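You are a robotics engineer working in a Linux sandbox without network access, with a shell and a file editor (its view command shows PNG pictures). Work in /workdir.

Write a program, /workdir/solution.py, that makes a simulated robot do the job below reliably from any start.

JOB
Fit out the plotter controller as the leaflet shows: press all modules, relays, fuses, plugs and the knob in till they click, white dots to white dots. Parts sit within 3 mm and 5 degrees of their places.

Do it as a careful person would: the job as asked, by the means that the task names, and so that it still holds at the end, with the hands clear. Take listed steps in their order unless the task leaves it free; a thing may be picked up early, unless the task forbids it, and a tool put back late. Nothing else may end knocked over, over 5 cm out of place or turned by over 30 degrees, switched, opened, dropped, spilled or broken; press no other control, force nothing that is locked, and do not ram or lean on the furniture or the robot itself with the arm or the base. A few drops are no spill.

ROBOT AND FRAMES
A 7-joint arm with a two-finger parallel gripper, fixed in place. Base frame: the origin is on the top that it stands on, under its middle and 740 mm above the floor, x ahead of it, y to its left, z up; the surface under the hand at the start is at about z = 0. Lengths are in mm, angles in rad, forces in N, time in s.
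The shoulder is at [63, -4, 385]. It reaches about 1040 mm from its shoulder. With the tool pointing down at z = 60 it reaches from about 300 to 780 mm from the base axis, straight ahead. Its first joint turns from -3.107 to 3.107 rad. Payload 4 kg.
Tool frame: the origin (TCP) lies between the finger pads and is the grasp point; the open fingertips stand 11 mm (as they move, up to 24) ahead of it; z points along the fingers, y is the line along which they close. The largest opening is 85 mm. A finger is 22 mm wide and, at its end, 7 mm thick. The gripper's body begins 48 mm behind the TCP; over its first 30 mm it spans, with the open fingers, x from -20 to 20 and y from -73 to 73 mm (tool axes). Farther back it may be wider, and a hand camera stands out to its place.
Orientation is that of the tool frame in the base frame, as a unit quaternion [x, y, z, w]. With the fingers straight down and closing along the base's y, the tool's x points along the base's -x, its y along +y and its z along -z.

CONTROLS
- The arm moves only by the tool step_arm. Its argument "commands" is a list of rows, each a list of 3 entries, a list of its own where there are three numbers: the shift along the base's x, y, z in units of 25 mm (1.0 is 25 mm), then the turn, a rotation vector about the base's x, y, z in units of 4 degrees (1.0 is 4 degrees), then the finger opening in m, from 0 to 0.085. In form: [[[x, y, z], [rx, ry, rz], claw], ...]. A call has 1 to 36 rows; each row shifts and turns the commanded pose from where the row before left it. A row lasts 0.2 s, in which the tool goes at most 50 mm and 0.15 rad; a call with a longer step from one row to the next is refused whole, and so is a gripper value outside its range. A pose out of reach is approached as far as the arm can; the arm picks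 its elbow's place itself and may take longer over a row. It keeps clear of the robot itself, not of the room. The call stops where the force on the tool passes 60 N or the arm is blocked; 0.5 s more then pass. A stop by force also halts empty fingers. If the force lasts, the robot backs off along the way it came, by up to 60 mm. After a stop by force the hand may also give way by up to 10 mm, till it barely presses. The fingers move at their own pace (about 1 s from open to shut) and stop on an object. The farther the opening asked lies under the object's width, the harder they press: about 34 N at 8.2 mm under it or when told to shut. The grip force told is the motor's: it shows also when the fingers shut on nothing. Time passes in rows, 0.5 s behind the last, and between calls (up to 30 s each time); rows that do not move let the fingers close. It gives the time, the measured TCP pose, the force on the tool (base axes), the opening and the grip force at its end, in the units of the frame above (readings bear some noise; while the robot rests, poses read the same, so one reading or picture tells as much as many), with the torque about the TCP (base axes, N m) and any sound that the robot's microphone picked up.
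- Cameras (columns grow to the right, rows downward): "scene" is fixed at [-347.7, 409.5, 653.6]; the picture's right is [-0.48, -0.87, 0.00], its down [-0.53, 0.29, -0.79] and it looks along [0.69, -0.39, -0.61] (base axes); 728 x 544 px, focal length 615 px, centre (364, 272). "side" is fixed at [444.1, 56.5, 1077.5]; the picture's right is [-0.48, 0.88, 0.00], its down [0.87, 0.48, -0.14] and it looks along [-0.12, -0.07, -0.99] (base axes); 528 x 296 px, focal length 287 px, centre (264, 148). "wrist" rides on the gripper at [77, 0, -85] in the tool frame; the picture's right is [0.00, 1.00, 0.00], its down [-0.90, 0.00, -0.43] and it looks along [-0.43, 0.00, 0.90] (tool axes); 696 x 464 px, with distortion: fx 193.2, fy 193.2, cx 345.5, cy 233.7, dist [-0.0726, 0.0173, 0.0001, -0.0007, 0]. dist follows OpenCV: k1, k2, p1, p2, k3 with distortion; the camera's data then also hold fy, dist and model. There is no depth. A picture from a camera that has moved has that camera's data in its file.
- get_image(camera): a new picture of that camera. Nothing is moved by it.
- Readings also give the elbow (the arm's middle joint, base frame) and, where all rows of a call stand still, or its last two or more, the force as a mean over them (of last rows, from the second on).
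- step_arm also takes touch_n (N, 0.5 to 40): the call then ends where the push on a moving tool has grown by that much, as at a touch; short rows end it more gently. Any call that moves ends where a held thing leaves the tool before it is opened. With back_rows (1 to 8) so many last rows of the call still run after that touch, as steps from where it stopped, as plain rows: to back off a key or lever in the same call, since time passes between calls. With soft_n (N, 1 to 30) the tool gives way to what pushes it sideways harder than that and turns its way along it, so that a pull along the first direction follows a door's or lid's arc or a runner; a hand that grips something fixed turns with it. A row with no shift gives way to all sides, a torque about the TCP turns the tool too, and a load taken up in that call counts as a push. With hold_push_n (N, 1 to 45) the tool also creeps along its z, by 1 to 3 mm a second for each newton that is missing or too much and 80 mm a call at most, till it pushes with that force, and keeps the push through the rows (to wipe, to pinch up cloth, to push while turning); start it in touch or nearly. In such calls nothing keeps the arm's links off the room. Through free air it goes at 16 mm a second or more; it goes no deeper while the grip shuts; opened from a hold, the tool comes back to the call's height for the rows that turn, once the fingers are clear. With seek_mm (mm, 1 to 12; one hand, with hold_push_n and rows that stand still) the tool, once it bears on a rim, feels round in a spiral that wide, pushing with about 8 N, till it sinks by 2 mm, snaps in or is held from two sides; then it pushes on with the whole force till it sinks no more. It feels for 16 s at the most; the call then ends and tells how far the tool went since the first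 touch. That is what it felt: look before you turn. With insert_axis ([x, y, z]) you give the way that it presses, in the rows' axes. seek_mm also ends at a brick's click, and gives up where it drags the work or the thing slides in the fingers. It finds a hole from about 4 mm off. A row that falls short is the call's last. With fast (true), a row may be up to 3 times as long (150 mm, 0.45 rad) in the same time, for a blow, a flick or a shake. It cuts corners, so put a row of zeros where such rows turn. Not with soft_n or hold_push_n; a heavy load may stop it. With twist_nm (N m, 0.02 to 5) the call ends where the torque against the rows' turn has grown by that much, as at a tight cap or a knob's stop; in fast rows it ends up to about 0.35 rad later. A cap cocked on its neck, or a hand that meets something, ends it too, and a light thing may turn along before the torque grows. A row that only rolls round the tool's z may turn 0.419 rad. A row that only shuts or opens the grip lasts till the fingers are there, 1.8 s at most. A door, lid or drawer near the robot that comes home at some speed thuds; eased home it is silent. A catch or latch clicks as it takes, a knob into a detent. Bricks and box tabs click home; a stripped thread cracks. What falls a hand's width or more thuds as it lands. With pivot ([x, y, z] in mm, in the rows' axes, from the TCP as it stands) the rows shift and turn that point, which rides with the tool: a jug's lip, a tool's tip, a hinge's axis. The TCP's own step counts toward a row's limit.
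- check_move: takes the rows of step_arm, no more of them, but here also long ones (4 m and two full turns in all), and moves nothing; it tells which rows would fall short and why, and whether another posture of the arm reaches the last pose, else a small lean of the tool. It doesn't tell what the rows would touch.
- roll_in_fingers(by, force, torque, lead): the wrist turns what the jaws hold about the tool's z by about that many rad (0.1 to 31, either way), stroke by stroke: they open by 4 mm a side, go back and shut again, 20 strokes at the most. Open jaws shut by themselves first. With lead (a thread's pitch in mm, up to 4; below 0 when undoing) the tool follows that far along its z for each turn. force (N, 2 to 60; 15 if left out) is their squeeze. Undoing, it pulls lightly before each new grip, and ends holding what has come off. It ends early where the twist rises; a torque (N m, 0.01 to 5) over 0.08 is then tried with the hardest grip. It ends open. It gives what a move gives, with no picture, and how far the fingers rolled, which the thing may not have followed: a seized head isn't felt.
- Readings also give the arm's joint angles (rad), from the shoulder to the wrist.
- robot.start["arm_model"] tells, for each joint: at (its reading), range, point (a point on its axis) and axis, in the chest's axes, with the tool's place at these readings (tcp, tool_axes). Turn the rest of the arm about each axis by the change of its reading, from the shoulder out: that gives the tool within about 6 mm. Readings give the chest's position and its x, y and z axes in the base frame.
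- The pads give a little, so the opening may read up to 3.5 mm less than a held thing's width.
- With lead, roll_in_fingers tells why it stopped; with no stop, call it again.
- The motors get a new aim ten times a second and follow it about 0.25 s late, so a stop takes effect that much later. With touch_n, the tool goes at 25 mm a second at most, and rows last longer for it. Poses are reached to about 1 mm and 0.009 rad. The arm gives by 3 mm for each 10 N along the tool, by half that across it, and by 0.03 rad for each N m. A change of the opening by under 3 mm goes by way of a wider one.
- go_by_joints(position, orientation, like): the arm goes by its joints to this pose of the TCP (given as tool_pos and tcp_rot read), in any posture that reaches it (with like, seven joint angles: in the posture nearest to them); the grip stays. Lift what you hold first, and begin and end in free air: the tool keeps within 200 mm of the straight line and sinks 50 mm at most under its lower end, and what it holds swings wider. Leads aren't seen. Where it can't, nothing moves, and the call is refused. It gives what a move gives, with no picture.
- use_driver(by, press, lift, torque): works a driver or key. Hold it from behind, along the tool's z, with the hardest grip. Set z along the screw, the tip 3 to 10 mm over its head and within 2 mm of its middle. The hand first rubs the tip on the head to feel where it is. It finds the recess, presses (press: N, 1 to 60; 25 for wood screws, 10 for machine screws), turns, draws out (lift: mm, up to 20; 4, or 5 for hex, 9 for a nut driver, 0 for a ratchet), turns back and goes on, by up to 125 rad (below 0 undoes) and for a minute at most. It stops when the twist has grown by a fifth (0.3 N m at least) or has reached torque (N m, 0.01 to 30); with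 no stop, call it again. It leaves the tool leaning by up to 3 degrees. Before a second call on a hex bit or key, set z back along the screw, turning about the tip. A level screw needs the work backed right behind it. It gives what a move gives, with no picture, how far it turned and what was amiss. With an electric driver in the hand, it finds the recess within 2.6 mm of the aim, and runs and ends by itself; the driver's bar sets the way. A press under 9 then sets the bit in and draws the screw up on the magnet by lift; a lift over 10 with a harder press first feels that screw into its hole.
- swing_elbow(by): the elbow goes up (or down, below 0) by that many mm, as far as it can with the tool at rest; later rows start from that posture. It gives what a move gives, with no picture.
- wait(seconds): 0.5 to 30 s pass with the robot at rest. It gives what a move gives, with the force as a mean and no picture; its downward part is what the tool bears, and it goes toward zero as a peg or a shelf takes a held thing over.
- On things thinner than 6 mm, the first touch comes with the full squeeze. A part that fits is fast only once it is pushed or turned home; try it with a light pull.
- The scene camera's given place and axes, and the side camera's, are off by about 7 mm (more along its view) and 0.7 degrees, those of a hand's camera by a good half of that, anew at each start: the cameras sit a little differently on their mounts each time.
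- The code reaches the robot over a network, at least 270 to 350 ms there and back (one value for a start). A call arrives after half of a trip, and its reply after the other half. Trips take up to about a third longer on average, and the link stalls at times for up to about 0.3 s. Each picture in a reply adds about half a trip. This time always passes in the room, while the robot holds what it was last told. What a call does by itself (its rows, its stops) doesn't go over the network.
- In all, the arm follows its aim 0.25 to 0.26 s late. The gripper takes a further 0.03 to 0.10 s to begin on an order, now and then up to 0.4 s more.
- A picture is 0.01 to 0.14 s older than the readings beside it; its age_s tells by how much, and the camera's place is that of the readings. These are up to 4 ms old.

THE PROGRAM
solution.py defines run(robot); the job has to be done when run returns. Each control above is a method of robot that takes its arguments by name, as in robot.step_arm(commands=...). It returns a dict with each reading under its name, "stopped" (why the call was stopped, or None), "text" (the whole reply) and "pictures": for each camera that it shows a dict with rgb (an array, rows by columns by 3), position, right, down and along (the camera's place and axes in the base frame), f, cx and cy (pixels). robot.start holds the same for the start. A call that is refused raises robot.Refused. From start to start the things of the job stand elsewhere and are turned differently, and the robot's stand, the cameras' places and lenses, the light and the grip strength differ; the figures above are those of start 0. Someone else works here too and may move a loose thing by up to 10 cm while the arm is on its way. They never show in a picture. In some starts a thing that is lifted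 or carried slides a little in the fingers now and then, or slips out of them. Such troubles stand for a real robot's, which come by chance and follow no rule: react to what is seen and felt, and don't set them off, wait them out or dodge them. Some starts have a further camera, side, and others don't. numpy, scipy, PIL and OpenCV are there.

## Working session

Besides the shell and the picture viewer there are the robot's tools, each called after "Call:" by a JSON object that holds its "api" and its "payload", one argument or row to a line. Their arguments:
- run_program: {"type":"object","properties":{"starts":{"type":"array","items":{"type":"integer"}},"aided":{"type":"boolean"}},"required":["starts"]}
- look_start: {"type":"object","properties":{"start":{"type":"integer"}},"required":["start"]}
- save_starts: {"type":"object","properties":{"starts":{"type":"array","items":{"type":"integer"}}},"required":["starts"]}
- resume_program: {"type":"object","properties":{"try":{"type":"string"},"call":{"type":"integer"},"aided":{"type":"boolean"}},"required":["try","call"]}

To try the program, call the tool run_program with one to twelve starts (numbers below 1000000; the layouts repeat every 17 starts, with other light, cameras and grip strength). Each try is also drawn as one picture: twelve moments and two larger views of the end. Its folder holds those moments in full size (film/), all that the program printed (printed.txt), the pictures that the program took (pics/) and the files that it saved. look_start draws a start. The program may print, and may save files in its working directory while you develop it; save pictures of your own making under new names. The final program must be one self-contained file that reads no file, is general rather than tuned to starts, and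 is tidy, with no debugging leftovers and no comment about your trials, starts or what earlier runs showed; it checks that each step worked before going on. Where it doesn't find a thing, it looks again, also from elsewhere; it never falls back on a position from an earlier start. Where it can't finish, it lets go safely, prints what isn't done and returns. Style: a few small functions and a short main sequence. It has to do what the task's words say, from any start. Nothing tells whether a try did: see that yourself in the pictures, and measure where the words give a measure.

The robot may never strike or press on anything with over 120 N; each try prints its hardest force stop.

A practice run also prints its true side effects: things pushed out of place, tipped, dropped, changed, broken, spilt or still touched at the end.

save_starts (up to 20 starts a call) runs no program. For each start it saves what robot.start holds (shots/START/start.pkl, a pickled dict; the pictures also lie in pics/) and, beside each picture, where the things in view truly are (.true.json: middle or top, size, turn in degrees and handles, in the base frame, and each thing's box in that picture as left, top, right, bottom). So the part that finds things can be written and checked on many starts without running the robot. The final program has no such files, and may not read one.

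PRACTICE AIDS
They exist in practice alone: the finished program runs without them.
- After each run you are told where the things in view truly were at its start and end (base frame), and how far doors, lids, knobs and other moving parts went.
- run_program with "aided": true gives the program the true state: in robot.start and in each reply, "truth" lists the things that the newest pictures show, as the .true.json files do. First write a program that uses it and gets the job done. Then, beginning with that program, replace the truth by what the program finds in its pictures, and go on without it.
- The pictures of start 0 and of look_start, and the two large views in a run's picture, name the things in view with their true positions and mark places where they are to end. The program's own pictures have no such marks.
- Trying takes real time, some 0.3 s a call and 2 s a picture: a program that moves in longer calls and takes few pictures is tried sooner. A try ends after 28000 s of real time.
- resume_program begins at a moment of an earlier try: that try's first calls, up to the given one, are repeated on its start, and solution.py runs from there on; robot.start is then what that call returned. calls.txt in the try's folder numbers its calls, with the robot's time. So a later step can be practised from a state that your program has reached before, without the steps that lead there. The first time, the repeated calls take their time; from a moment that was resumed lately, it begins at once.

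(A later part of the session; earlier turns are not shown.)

```bash
cd /workdir && wc -l src/*.py && cat src/a_base.py src/b_things.py src/c_arm.py
```

```text
  185 src/a_base.py
  121 src/b_things.py
  243 src/c_arm.py
  133 src/d_see.py
  129 src/e_fit.py
  178 src/f_parts.py
  225 src/g_bench.py
  173 src/h_grasp.py
  201 src/i_job.py
 1588 total
"""Fits out the plotter controller: finds each part, stands it up if need be, and presses it into its socket.

Lengths are in mm, forces in N and angles in degrees, except for joint angles. A pose is a 4 x 4 matrix.
"""
import contextlib
import copy
import functools
import itertools
from dataclasses import dataclass, field

import cv2
import numpy as np
from scipy import ndimage
from scipy.optimize import least_squares
from scipy.spatial.transform import Rotation

X, Y, Z = np.eye(3)


class Setback(Exception):
    """A step did not work out; the caller looks again and tries anew."""


class NoWay(Setback):
    """The arm cannot get there."""


# ---------------------------------------------------------------- geometry

def unit(v):
    return v / np.maximum(np.linalg.norm(v, axis=-1, keepdims=True), 1e-9)


def make_pose(axes, origin):
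    axes, origin = np.asarray(axes, float), np.asarray(origin, float)
    pose = np.zeros(np.broadcast_shapes(axes.shape[:-2], origin.shape[:-1]) + (4, 4))
    pose[..., :3, :3], pose[..., :3, 3], pose[..., 3, 3] = axes, origin, 1
    return pose


def shift(by):
    return make_pose(np.eye(3), by)


def turn(axis, degrees=1.0):
    vectors = np.radians(degrees)[..., None] * np.asarray(axis, float)
    axes = Rotation.from_rotvec(vectors.reshape(-1, 3)).as_matrix()
    return make_pose(axes.reshape(vectors.shape + (3,)), np.zeros(3))


def flat_pose(place):
    """The pose on the table for (x, y, yaw)."""
    place = np.asarray(place, float)
    return shift(place * (1, 1, 0)) @ turn(Z, place[..., 2])


def nudged(pose, step):
    """The pose shifted by step[:3] and turned about its own origin by step[3:], both in base axes."""
    return make_pose(turn(step[3:])[:3, :3] @ pose[:3, :3], pose[:3, 3] + step[:3])


def step_between(start, goal):
    spin = Rotation.from_matrix(goal[:3, :3] @ start[:3, :3].T).as_rotvec(degrees=True)
    return np.r_[goal[:3, 3] - start[:3, 3], spin]


def apply(pose, points):
    return np.asarray(points, float) @ np.swapaxes(pose[..., :3, :3], -1, -2) + pose[..., None, :3, 3]


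def heading(v):
    return np.degrees(np.arctan2(v[..., 1], v[..., 0]))


def grid(*axes):
    return np.stack(np.meshgrid(*axes, indexing='ij'), -1).reshape(-1, len(axes)).astype(float)


inverse = np.linalg.inv


def heights(poses, halves):
    """The lowest and highest levels of boxes."""
    reach = (np.abs(poses[..., 2, :3]) * halves).sum(-1)
    return poses[..., 2, 3] - reach, poses[..., 2, 3] + reach


@dataclass
class Boxes:
    """Oriented boxes, for telling what would touch what."""
    poses: np.ndarray
    halves: np.ndarray

    def __add__(self, other):
        return Boxes(np.concatenate([self.poses, other.poses]), np.concatenate([self.halves, other.halves]))

    def above(self, level):
        """The boxes that reach above the level."""
        tall = heights(self.poses, self.halves)[1] > level
        return Boxes(self.poses[tall], self.halves[tall])

    def distances(self, points):
        """From each point to each box."""
        planes, points = np.float32(inverse(self.poses)).transpose(1, 2, 0), np.float32(points)
        outside = np.array([np.abs(points @ plane[:3] + plane[3]) - half for plane, half in zip(planes, np.float32(self.halves.T))])
        return np.sqrt((np.maximum(outside, 0) ** 2).sum(0)) + np.minimum(outside.max(0), 0)

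    def leave_sight(self, target, eyes):
        """For each eye, whether the boxes leave it a free view of the target."""
        return self.distances(target + np.linspace(0.3, 1, 15)[:, None, None] * (eyes - target)).min((0, 2)) > 8

    def gaps(self, movers, poses, limit):
        """For each pose of the movers, their least gap to these boxes, up to the limit."""
        placed = poses[:, None] @ movers.poses
        near = self.distances(placed[..., :3, 3]) < np.linalg.norm(movers.halves, axis=1)[:, None] + limit
        near &= heights(placed, movers.halves)[0][..., None] < heights(self.poses, self.halves)[1] + limit
        pose, mover, box = np.nonzero(near)
        relative = inverse(self.poses)[box] @ placed[pose, mover]
        own = np.swapaxes(relative[:, :3, :3], 1, 2)
        axes = np.concatenate([np.broadcast_to(np.eye(3), own.shape), own]
                              + [unit(np.cross(own, edge) + 1e-6) for edge in (X, Y, Z)], 1)
        apart = (np.abs(axes @ relative[:, :3, 3:]) - np.abs(axes) @ self.halves[box, :, None]
                 - np.abs(axes @ relative[:, :3, :3]) @ movers.halves[mover, :, None])
        least = np.full(len(poses), float(limit))
        np.minimum.at(least, pose, apart[..., 0].max(1, initial=-np.inf))
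        return least


def box(material, x, y, z, round_about=-1):
    """A solid; each span is (from, to) or a half width about zero. It is a cylinder if given an axis."""
    spans = [span if isinstance(span, tuple) else (-span, span) for span in (x, y, z)]
    return material, np.sort(spans), round_about


def about(middle, half):
    return middle - half, middle + half


def ring(material, x, y, half_x, half_y, wall, z):
    return ([box(material, about(x + side * (half_x - wall / 2), wall / 2), about(y, half_y), z) for side in (-1, 1)]
            + [box(material, about(x, half_x), about(y + side * (half_y - wall / 2), wall / 2), z) for side in (-1, 1)])


def disc(material, x, y, radius, z):
    return box(material, about(x, radius), about(y, radius), z, 2)


class Model:
    """A rigid thing made of boxes and cylinders."""

    def __init__(self, solids):
        names, spans, round_about = zip(*solids)
        self.solids, self.spans, self.round_about = solids, np.array(spans, float), np.array(round_about)
        self.materials, self.made_of = np.unique(names, return_inverse=True)
        self.low, self.high = self.spans[..., 0].min(0), self.spans[..., 1].max(0)
        self.middle, self.radius = (self.low + self.high) / 2, np.linalg.norm(self.high - self.low) / 2

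    def shifted(self, by):
        return [(name, spans + np.array(by)[:, None], axis) for name, spans, axis in self.solids]

    def boxes(self, pose=np.eye(4), margin=0.0):
        return Boxes(pose @ shift(self.spans.mean(2)), np.ptp(self.spans, axis=2) / 2 + margin)

    def hull(self, pose=np.eye(4), margin=0.0):
        return Boxes(pose @ shift([self.middle]), np.array([(self.high - self.low) / 2 + margin]))

    def cast(self, origin, rays):
        """For unit rays from one point: how far they go, and the face hit (3 * material + axis; -1 for none)."""
        rays, ends = np.float32(rays + 1e-7), np.float32(self.spans - origin[:, None])
        grazing = (ends[..., 0] * ends[..., 1]).sum(1)
        solid, ray = np.nonzero(ends.mean(2) @ rays.T > np.where(grazing > 0, np.abs(grazing) ** 0.5, -np.inf)[:, None])
        (low, high), ways = ends.T.take(solid, 2), rays.T.take(ray, 1)
        enter, leave = np.minimum(low / ways, high / ways), np.maximum(low / ways, high / ways)
        for axis in set(self.round_about) - {-1}:
            across = np.ix_([axis - 1, axis - 2], self.round_about[solid] == axis)
            (u, v), (du, dv) = (low[across] + high[across]) / 2, ways[across]
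            inside = (du * du + dv * dv) * (high[across][0] - u) ** 2 - (u * dv - v * du) ** 2
            root = np.sign(inside) * np.sqrt(np.abs(inside))
            enter[across], leave[across] = ((u * du + v * dv + side * root) / (du * du + dv * dv) for side in (-1, 1))
        reach = enter.max(0)
        hits = np.flatnonzero((reach < leave.min(0)) & (reach > 0))
        hits = hits[np.argsort(-reach[hits])]
        depth, face = np.full(len(rays), np.inf, np.float32), np.full(len(rays), -1)
        depth[ray[hits]], face[ray[hits]] = reach[hits], 3 * self.made_of[solid[hits]] + enter[:, hits].argmax(0)
        return depth, face

# ---------------------------------------------------------------- what the things look like

COLOURS = dict(table=(130, 151, 166), wood=(200, 184, 156), grey=(95, 97, 105), white=(215, 215, 215),
               black=(25, 25, 27), pcb=(38, 98, 62), print=(100, 130, 108), ink=(35, 60, 45), green=(55, 150, 80),
               orange=(205, 110, 50), red=(175, 55, 55), yellow=(210, 175, 55), blue=(45, 90, 175),
               purple=(90, 50, 125), metal=(150, 148, 148), gold=(150, 125, 75), screen=(35, 38, 42), text=(115, 140, 190))
COLOURS.update({'dark ' + name: 0.75 * np.array(COLOURS[name]) for name in ('green', 'orange')})

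LEAFLET_LEAN = turn(X, 60)
LEAFLET = Model([box('white', 210, (0, 300), (-2, 0))]
                + [box(name, x, y, (0, 0.1)) for name, x, y in (
                    ('ink', (-190, -115), (198, 238)), ('ink', (-78, 26), (22, 77)), ('ink', (77, 176), (12, 79)),
                    ('print', (-86, -14), (195, 232)), ('print', (2, 66), (184, 216)), ('print', (114, 190), (195, 235)),
                    ('print', (-200, -132), (99, 150)), ('print', (-65, 182), (99, 161)), ('print', (-200, -101), (10, 75)))])
LEAFLET_STAND = Model([box('white', 210, (3, 155), (0, 3))])
BIN = Model([box('white', (-305, -x), (y, 462), (z, 78)) for x, y, z in ((0, 22, 30), (9, 9, 30), (22, 0, 30), (8, 22, 0))]
            + [box('contents', (-305, -45), (50, 462), (78, 140))])
BIN_SIGHT = Model([box('white', (-6, 0), (0, 462), (0, 75)), box('white', (-150, 0), (0, 6), (0, 75)),
                   box('table', (-5, 22), (-40, 440), (-1, 0)), box('table', (-100, 22), (-40, 5), (-1, 0))])
WALLS = Model([box('wall', (-500, 1300), (480, 700), (0, 1500)), box('wall', (1070, 1300), (-600, 700), (0, 1500))])
TABLE = Model([box('table', 2000, 2000, (-50, 0))])
SURVEY = np.array([(130 + 240 * i, -200 + 140 * side * (-1) ** i, 0) for i in range(4) for side in (1, -1)])

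TRAY_TOP = 9.0
TRAY_SIGHT = Model([box('wood', 115, 120, (0, TRAY_TOP)), box('table', 145, 165, (-1, 0))])
TRAY_PLACES = shift([-262 * X, 262 * X])
NESTS = ([(x, 78.5, 10.4, 13, 3) for x in (-78, -26, 26, 78)] + [(-55, -5, 22, 11.7, 3), (46, -5, 16.2, 15, 3)],
         [(x, 78.5, 13, 7, 5) for x in (-78, -26, 26, 78)] + [(-78, 5, 10.5, 7, 5)]
         + [(x, 5, 11.6, 4.7, 6.3) for x in (-10, 50.5)] + [(x, -70, 9.3, 10.8, 4) for x in (-70, -10)])
TRAYS = [Model([box('wood', 115, 120, (0, TRAY_TOP))]
               + [wall for *nest, height in nests for wall in ring('grey', *nest, 2.5, (TRAY_TOP, TRAY_TOP + height))])
         for nests in NESTS]


@dataclass(eq=False)
class Kind:
    """A kind of part, with its origin amid the tips of its pins.

    Fitted, it has the board's axes and its origin lies seat above the circuit board. Spins are the turns about its z
    that leave it the same, and rests the (roll, pitch) in which it can lie.
    """
    name: str
    colour: str
    model: Model
    socket: Model
    places: list
    seat: float
    spins: tuple = (0,)
    rests: tuple = ((0, 0), (90, 0), (-90, 0), (0, 90), (0, -90), (180, 0))
    more_handles: tuple = ()


def pins(xs, ys, length):
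    return [box('gold', about(x, 0.35), about(y, 0.35), (0, length)) for x in xs for y in ys]


def row(count, pitch=2.54):
    return (np.arange(count) - (count - 1) / 2) * pitch


def plug(name, colour, poles, places):
    half = 2.5 * poles
    return Kind(name, colour, Model(
        [box(colour, half, 6, (7.9, 22)), box('dark ' + colour, half - 1.5, 3, (0, 7.9))]
        + [disc('black', x, 1, 1.65, (21, 22.02)) for x in row(poles, 5.08)]
        + [box('metal', about(x, 1.9), (-6.02, -5), about(16, 1.9), 1) for x in row(poles, 5.08)]),
        Model(ring(colour, 0, 0, half + 0.9, 4.85, 1.5, (0, 10))), places, 2.9)


def fuse(colour, place):
    return Kind(colour + ' fuse', colour, Model(
        [box(colour, 9.4, 2.4, (6.6, 18.7))] + [box('metal', about(x, 2.4), 0.4, (0, 6.6)) for x in (-4.65, 4.65)]),
        Model([box('black', 9.15, 2.45, (0, 9.2)), box(colour, 13.6, 6.5, (0, 0.02))]), [place], 3.2, (0, 180), ((90, 0),))


MOTOR_PLUG = plug('motor plug', 'green', 4, [(x, 54) for x in (-80, -38, 4, 46)])
POWER_PLUG = plug('power plug', 'orange', 3, [(86, 54)])
DRIVER = Kind('driver', 'purple', Model(
    [box('metal', 6, (-4, 9), (10.3, 21.8)), box('purple', 7.5, 10.15, (8.6, 10.3)),
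     disc('white', -3.1, -7.5, 1.9, (10, 10.32)), disc('white', 3.6, -7.6, 1.4, (10, 11.3))]
    + [box('black', about(x, 1.15), 10.1, (6.1, 8.6)) for x in (-6.35, 6.35)] + pins((-6.35, 6.35), row(8), 6.1)),
    Model([box('black', about(x, 1.85), 10.8, (0, 8.2)) for x in (-6.35, 6.35)]
          + [disc('black', 0, 3, 2.8, (0, 7.5)), disc('white', -3, -14.7, 2.3, (0, 0.02))]),
    [(x, 10) for x in (-80, -38, 4, 46)], 2.1, rests=((0, 0), (-96, 0), (118, 0), (0, 98), (0, -98), (180, 0)),
    more_handles=(box('edges', 7.5, 10.15, (7, 10.3)),))
PROCESSOR = Kind('processor', 'red', Model(
    [box('red', 22.4, 8.9, (12.7, 14.3)), box('metal', (-22.9, -15.4), 3.7, (14.3, 18.3)),
     disc('white', -11, -5, 1.95, (14, 14.32)), box('metal', about(14.4, 2.2), 2, (14.3, 15.8)),
     box('black', about(1.4, 4.5), 4.5, (14.3, 15.3))]
    + [box('black', 18.8, about(y, 1.25), (6.6, 12.7)) for y in (-7.62, 7.62)] + pins(row(15), (-7.62, 7.62), 6.6)),
    Model([box('black', 19.6, about(y, 1.85), (0, 8.1)) for y in (-7.62, 7.62)] + [disc('white', -11, -13.5, 2.3, (0, 0.02))]),
    [(-76, -42)], 1.9, more_handles=(box('edges', 18.8, 8.9, (6.6, 14.3)),))
DISPLAY = Kind('display', 'black', Model(
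    [box('grey', 19.8, 13.7, (6, 15.9)), box('screen', 17, (-7, 10.8), (15, 15.92)), disc('white', -14.2, -10.4, 1.9, (15, 15.92))]
    + pins(row(10), [11], 6) + pins(row(4), [-11], 6)),
    Model([box('black', 13.2, about(11, 1.95), (0, 8.1)), box('black', 5.6, about(-11, 1.95), (0, 8.1)),
           disc('white', -14, -18, 2.3, (0, 0.02))]), [(-18, -42)], 2.4)
RELAY = Kind('relay', 'blue', Model(
    [box('blue', 7.45, 9.3, (6.5, 21.8)), box('white', 7, (5.2, 8.2), (21, 21.82)), box('text', 5.2, (-2.6, -0.4), (21, 21.82))]
    + pins(row(5), [6.5], 6.5) + pins(row(2), [-6.5], 6.5)),
    Model([box('black', 6.95, about(6.5, 1.95), (0, 8.1)), box('black', 3.15, about(-6.5, 1.95), (0, 8.1)),
           box('white', 7.6, about(12, 1.55), (0, 0.02))]), [(56, -44), (88, -44)], 2.3)
KNOB = Kind('knob', 'black', Model([disc('black', 0, 0, 9.1, (0, 15.9)), disc('metal', 0, 0, 8, (15, 16.1))]),
            Model([box('metal', 5.5, 5.5, (0, 6)), disc('metal', 0, 0, 4.3, (6, 10)), disc('metal', 0, 0, 2.9, (10, 22))]),
            [(25, -44)], 12, tuple(range(0, 360, 15)), ((0, 0), (90, 0), (180, 0)))
LEAFLET_ORDER = (MOTOR_PLUG, POWER_PLUG, DRIVER, fuse('yellow', (86, -10)), fuse('red', (86, 22)),
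                 PROCESSOR, DISPLAY, RELAY, KNOB)

PCB = 20.0
BOARD_BASE = Model([box('grey', 115, 80, (0, 10)), box('pcb', 105, 70, (10, PCB))])
BOARD = Model(BOARD_BASE.solids + [solid for kind in LEAFLET_ORDER for place in kind.places
                                   for solid in kind.socket.shifted((*place, PCB))])
BOARD_SIGHTS = [(x, y, PCB) for x, y in ((-70, 40), (70, 40), (70, -40), (-70, -40), (0, 0))]
DOTS = [(x, -4.7, PCB, 2.3) for x in (-83, -41, 1, 43)] + [(-32, -59.9, PCB, 2.3)]
SCREWS = [(x, y, PCB + 0.9, 2.5) for x in (-100, 100) for y in (-65, 65)]
VIAS = [(x, y, PCB, 0.8) for x, y in (
    (-87.3, 39.3), (-43.6, 41.6), (19.1, 40.6), (7.8, 31.3), (34.5, 33.8), (56.9, 40.8), (-67.6, -12), (-56.8, -1.3),
    (-19.8, -5), (3.6, -27.7), (5.7, -33.9), (5.4, -43.1), (-46.3, -48.9), (45, -24.3), (60.7, -14.8), (-97, -27.7),
    (-65.3, 11.1), (-63.7, 20.8))]
MARKS = np.array(DOTS + SCREWS + VIAS)

# ---------------------------------------------------------------- the arm and its hand

SHOULDER, UPPER_ARM, FOREARM, WRIST_TO_TCP = np.array([60, 0, 384.8]), 420.8, 314.4, 309.5
CAMERA_MOUNT = shift((76.9, 0, -84.7)) @ turn(Y, -25.5) @ turn(Z, 90)
POINTING_DOWN = turn(Y, 180)
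STAND = Model([box('plate', (-90, 120), (-128, 212), (70, 100)), box('foot', (-95, 105), 95, (0, 70)),
               box('column', about(60, 45), 45, (100, 300)), box('pole', about(-52, 30), about(172, 30), (100, 1500)),
               box('flange', about(-52, 44), about(172, 44), (100, 115)), box('head', about(-52, 90), about(172, 90), (790, 1500))])
TRUNK = Model([box('room for the shoulder', about(60, 85), 85, (130, 480))]).boxes()


def tip_reach(opening):
    """How far the fingertips stand ahead of the TCP."""
    return np.sqrt(57.15 ** 2 - (opening / 2 - 5.2) ** 2) - 32.95


def hand_model(opening, sweep=0.0):
    """The pads exactly, the rest with room to spare, while the fingers open further by sweep."""
    tip, inner = tip_reach(opening), (opening + sweep) / 2
    solids = [box(name, width, (side * opening / 2, side * (inner + thick)), (tip - back, tip - front))
              for name, width, thick, back, front in (('pad', 11, 7, 38, 0), ('finger', 11, 15, 42, 6),
                                                      ('knuckle', 17, 34, 62, 38)) for side in (-1, 1)]
    solids += [box('links', width, min(inner + out, 77), (-100, tip - front))
               for width, out, front in ((22, 20, 54), (17, 46, 56), (17, 58, 72))]
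    return Model(solids + [box('body', 41, 43, (-215, -92)), box('connector', (-59, -30), 24, (-128, -76)),
                           box('camera', (38, 103), 18, (-128, -76)), box('sensor', (30, 84), 54, (-168, -124))])


def wrist_of(poses):
    """From the shoulder to the wrist, for each pose of the tool."""
    return poses[:, :3, 3] - WRIST_TO_TCP * poses[:, :3, 2] - SHOULDER


class Kinematics:
    def __init__(self, start):
        model = start['arm_model']
        chest = np.array(start['chest position'])
        self.rest, self.axes = np.array(model['at']), unit(np.array(model['axis']))
        self.points, self.limits = np.array(model['point']) + chest, np.array(model['range'])
        self.tool = make_pose(Rotation.from_matrix(np.transpose(model['tool_axes'])).as_matrix(), model['tcp'] + chest)

    def forward(self, joints):
        """The tool's pose and the joints' places for each row of joint angles."""
        chain, places = np.eye(4), []
        for point, axis, angle in zip(self.points, self.axes, np.degrees(joints - self.rest).T):
            chain = chain @ shift(point) @ turn(axis, angle) @ shift(-point)
            places.append(apply(chain, [point])[:, 0])
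        return chain @ self.tool, np.stack(places, 1)

    @staticmethod
    def backward(poses, swivel, flipped):
        """Joint angles with the elbow swung out by swivel, leaving aside the links' small sideways offsets."""
        def euler(m, near):
            angles = np.stack([np.arctan2(m[:, 1, 2], m[:, 0, 2]), np.arccos(np.clip(m[:, 2, 2], -1, 1)),
                               np.arctan2(m[:, 2, 1], -m[:, 2, 0])], 1)
            other = np.cos(angles[:, 0] - near) < 0
            angles[other] = angles[other] * (1, -1, 1) + (np.pi, 0, np.pi)
            return (angles + np.pi) % (2 * np.pi) - np.pi

        wrist = wrist_of(poses)
        span, bearing = np.linalg.norm(wrist, axis=1), heading(wrist)
        bend = np.arccos(np.clip((span ** 2 - UPPER_ARM ** 2 - FOREARM ** 2) / (2 * UPPER_ARM * FOREARM), -1, 1))
        lean = np.arccos(wrist[:, 2] / span) - np.arctan2(FOREARM * np.sin(bend), UPPER_ARM + FOREARM * np.cos(bend))
        upper = turn(unit(wrist), swivel) @ turn(Z, bearing) @ turn(Y, np.degrees(lean))
        hand = np.swapaxes(upper @ turn(Y, np.degrees(bend)), 1, 2) @ poses @ turn(Z, 180)
        return np.c_[euler(upper, np.radians(bearing)) * (1, 1, -1), bend, euler(hand, np.pi * flipped) * (-1, 1, -1)]

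    def pulled(self, joints, pose):
        """The posture near these joint angles that comes closest to the pose."""
        for _ in range(12):
            here, *moved = self.forward(joints + np.r_[np.zeros((1, 7)), 1e-3 * np.eye(7)])[0]
            weights = np.repeat((1, 5), 3)
            slopes = np.transpose([step_between(here, there) * weights for there in moved]) * 1e3
            step = slopes.T @ np.linalg.solve(slopes @ slopes.T + 400 * np.eye(6), step_between(here, pose) * weights)
            joints = np.clip(joints + step / max(1, 4 * np.abs(step).max()), *(self.limits + (0.06, -0.06)).T)
            joints[3] = max(joints[3], 0.3)
        return joints

    def slack(self, joints):
        """How far the tightest joint is from its end, or the elbow from being stretched."""
        room = np.minimum(joints - self.limits[:, 0], self.limits[:, 1] - joints)
        room[..., 3] = np.minimum(2 * room[..., 3], joints[..., 3] - 0.25)
        return room.min(-1)

    @staticmethod
    def link_gaps(places, obstacles):
        """How far the links stay from the obstacles, and the wrist from the shoulder."""
        share = np.linspace(0.2, 1, 7)[:, None, None]
        beads = np.concatenate([places[:, a] + share * (places[:, b] - places[:, a]) for a, b in ((1, 3), (3, 5), (5, 6))])
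        column = SHOULDER * (1, 1, 0) + np.clip(beads[13:, :, 2:], 100, SHOULDER[2]) * Z
        return np.minimum(obstacles.above(50).distances(beads).min((0, 2)) - 52, np.linalg.norm(beads[13:] - column, axis=2).min(0) - 115)

    def postures(self, paths, obstacles, current):
        """For each path of poses, the cost of the best posture along it (inf for none) and its first joint angles."""
        costs, chosen = np.full(len(paths), np.inf), np.zeros((len(paths), 7))
        if not len(paths):
            return costs, chosen
        for swivel, flipped in itertools.product((0, 12, -12, 25, -25, 40, -40, 55, -55, 70, -70), (0, 1)):
            joints = self.backward(paths.reshape(-1, 4, 4), swivel, flipped).reshape(len(paths), -1, 7)
            slack = self.slack(joints).min(1)
            nimble = np.hypot(np.sin(joints[..., 5]), 0.5 * np.cos(joints[..., 4])).min(1)
            cost = (abs(swivel) / 40 + 0.05 * np.abs(joints[:, 0] - current).max(1) + 3 * np.maximum(np.abs(joints[:, 0, 4]) - 1.8, 0)
                    + 5 * np.maximum(0.3 - slack, 0) + 5 * np.maximum(0.35 - nimble, 0))
            smooth = np.abs(np.diff(joints, axis=1)).max((1, 2), initial=0) < 0.7
            rows = np.flatnonzero((slack > 0.08) & smooth & (cost < costs))
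            if len(rows):
                gaps = self.link_gaps(self.forward(joints[rows].reshape(-1, 7))[1], obstacles)
                rows = rows[gaps.reshape(len(rows), -1).min(1) > 15]
                costs[rows], chosen[rows] = cost[rows], joints[rows, 0]
        return costs, chosen

    def waypoints(self, start, goal):
        """The start, the goal, and postures that may be of use on the way."""
        nodes = [start, goal]
        line = np.linspace(start, goal, 5)
        poses = self.forward(line)[0]
        for joints, pose in zip(line[::4], poses[::4]):
            outward = unit((pose[:3, 3] - SHOULDER) * (1, 1, 0))
            for by in (40 * Z, 110 * Z, 260 * Z, -90 * pose[:3, 2], 70 * outward, 120 * (outward + Z), 120 * (Z - outward)):
                nodes.append(self.pulled(joints, shift(by) @ pose))
            nodes += [np.r_[np.radians(heading(outward)), 0.1, 0, 1.5, other[4:]] for other in (start, goal)]
        nodes += [np.r_[0.7 * joints[0], joints[1:]] for joints in nodes]
        poses[:, :3, 3] = np.linspace(poses[0, :3, 3], poses[-1, :3, 3], 5) + 25 * Z
        return np.array(nodes + [self.pulled(joints, pose) for joints, pose in zip(line[1:-1], poses[1:-1])])

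    def route(self, start, goal, hand, obstacles):
        """Postures from start to goal such that turning the joints evenly between them touches nothing."""
        def gaps(joints):
            poses, places = self.forward(joints)
            return np.minimum((obstacles + TRUNK).gaps(hand, poses, 18), self.link_gaps(places, obstacles) + 8)

        nodes = self.waypoints(start, goal)
        tools = self.forward(np.linspace(nodes[:, None], nodes, 3).reshape(-1, 7))[0][:, :3, 3].reshape(3, len(nodes), -1, 3)
        lengths = 0.3 + np.linalg.norm(nodes[:, None] - nodes, axis=2) + np.linalg.norm(np.diff(tools, axis=0), axis=3).sum(0) / 120
        needed = np.full(len(nodes), 17.0)
        needed[:2] = gaps(nodes[:2]) - 2
        reached, queue = {}, [(0.0, [0])]
        while queue and 1 not in reached:
            queue.sort(key=lambda entry: -entry[0] - (entry[1][-1] != 1) * lengths[entry[1][-1], 1])
            length, path = queue.pop()
            a, b = ([0] + path)[-2:]
            if b in reached:
                continue
            share = np.linspace(0, 1, int(9 * lengths[a, b]))
            if (gaps(nodes[a] + share[:, None] * (nodes[b] - nodes[a])) >= min(needed[a], needed[b])).all():
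                reached[b] = path
                queue += [(length + lengths[b, c], path + [c]) for c in range(len(nodes)) if c not in reached]
        if 1 not in reached:
            raise NoWay('no free way for the arm')
        return [joints for a, b in itertools.pairwise(nodes[reached[1]]) for joints in self.legs(a, b)]

    def legs(self, start, goal):
        """Splits a joint move until the tool neither strays far from the straight line nor sinks."""
        way = self.forward(np.linspace(start, goal, 15))[0][:, :3, 3]
        if np.abs(way - np.linspace(way[0], way[-1], 15)).max() < 110 and way[:, 2].min() > way[[0, -1], 2].min() - 30:
            return [goal]
        return self.legs(start, (start + goal) / 2) + self.legs((start + goal) / 2, goal)


class Arm:
    """Moves the robot and keeps its newest readings. The pose of a held part is given in the tool's frame."""

    def __init__(self, robot):
        self.robot, self.kinematics = robot, Kinematics(robot.start)
        self.mount, self.gains, self.held, self.clicks = CAMERA_MOUNT, np.ones(3), None, 0
        self.read(robot.start)
        self.aim, self.asked = self.pose, min(self.opening, 85.0)

    def read(self, reply):
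        self.pose = make_pose(Rotation.from_quat(reply['tcp_rot']).as_matrix(), reply['tool_pos'])
        self.joints, self.opening = np.array(reply['joint angles']), reply['grip_width']
        self.force = np.array(reply.get('mean force', reply['ft_force']))
        self.stopped = reply['stopped']
        self.clicks += sum(line.startswith('heard') and ('snap' in line or 'click' in line) for line in reply['text'].splitlines())
        if self.stopped:
            self.aim = self.pose
        if self.held and (self.opening < 2.5 or 'left the tool' in (self.stopped or '')):
            name, self.held = self.held.kind.name, None
            raise Setback(f'the {name} slipped out of the fingers')

    def send(self, steps, **options):
        rows = [[(step[:3] / 25).tolist(), (step[3:] / 4).tolist(), float(self.asked) / 1000] for step in steps]
        self.read(self.robot.step_arm(commands=rows, **options))

    def glide(self, goal, pace=12.0, rest=1, **options):
        """Goes straight to the goal, by pace mm a row."""
        step = step_between(self.aim, goal)
        count = int(min(max(np.linalg.norm(step[:3]) / pace, np.linalg.norm(step[3:]) / 4), 34 - rest)) + 1
        self.aim = goal
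        self.send([step / count] * count + [np.zeros(6)] * rest, **options)

    def settle(self, goal, **options):
        """Goes to the goal and corrects what the fingertips miss it by."""
        self.glide(nudged(self.aim, step_between(self.pose, goal)), rest=2, **options)
        for _ in range(6):
            if np.abs(apply(goal, [25 * Z]) - apply(self.pose, [25 * Z])).max() < 0.45 or self.stopped:
                break
            self.glide(nudged(self.aim, 0.6 * step_between(self.pose, goal)))

    def set_fingers(self, opening):
        self.asked = np.clip(opening, 0, 85)
        self.send([np.zeros(6)] * 3)

    def hand(self):
        boxes = hand_model(self.opening).boxes()
        return boxes + self.held.kind.model.hull(self.held.pose) if self.held else boxes

    def swing(self, joints):
        """Turns the joints evenly to these angles; if that is refused, leads the tool the same way and returns False."""
        count = int(min(12 * np.abs(joints - self.joints).sum() + 2, 37))
        way = self.kinematics.forward(np.linspace(self.joints, joints, count))[0]
        self.aim = way[-1]
        try:
            self.read(self.robot.go_by_joints(position=self.aim[:3, 3].tolist(), like=joints.tolist(),
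                                              orientation=Rotation.from_matrix(self.aim[:3, :3]).as_quat().tolist()))
            return True
        except self.robot.Refused:
            with contextlib.suppress(self.robot.Refused):
                self.send([step_between(*pair) for pair in itertools.pairwise(way)], touch_n=10)
            self.aim = self.pose
            return False

    def travel(self, pose, joints, obstacles):
        """Goes round the obstacles to the pose, in about that posture."""
        goal = self.kinematics.pulled(joints, pose)
        for _ in range(3):
            for joints in self.kinematics.route(self.joints, goal, self.hand(), obstacles):
                before = self.joints
                arrived = self.swing(joints)
                if self.stopped or np.linalg.norm(self.force) > 8:
                    self.swing(before)
                    raise Setback('the arm met something on its way')
                if not arrived:
                    break
            else:
                return
        raise NoWay('the robot refuses to go there')

    def look(self):
        picture = self.robot.get_image(camera='wrist')['pictures']['wrist']
        return View({**picture, 'rgb': picture['rgb'] * self.gains}, self.opening, self.mount, self.joints)
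```

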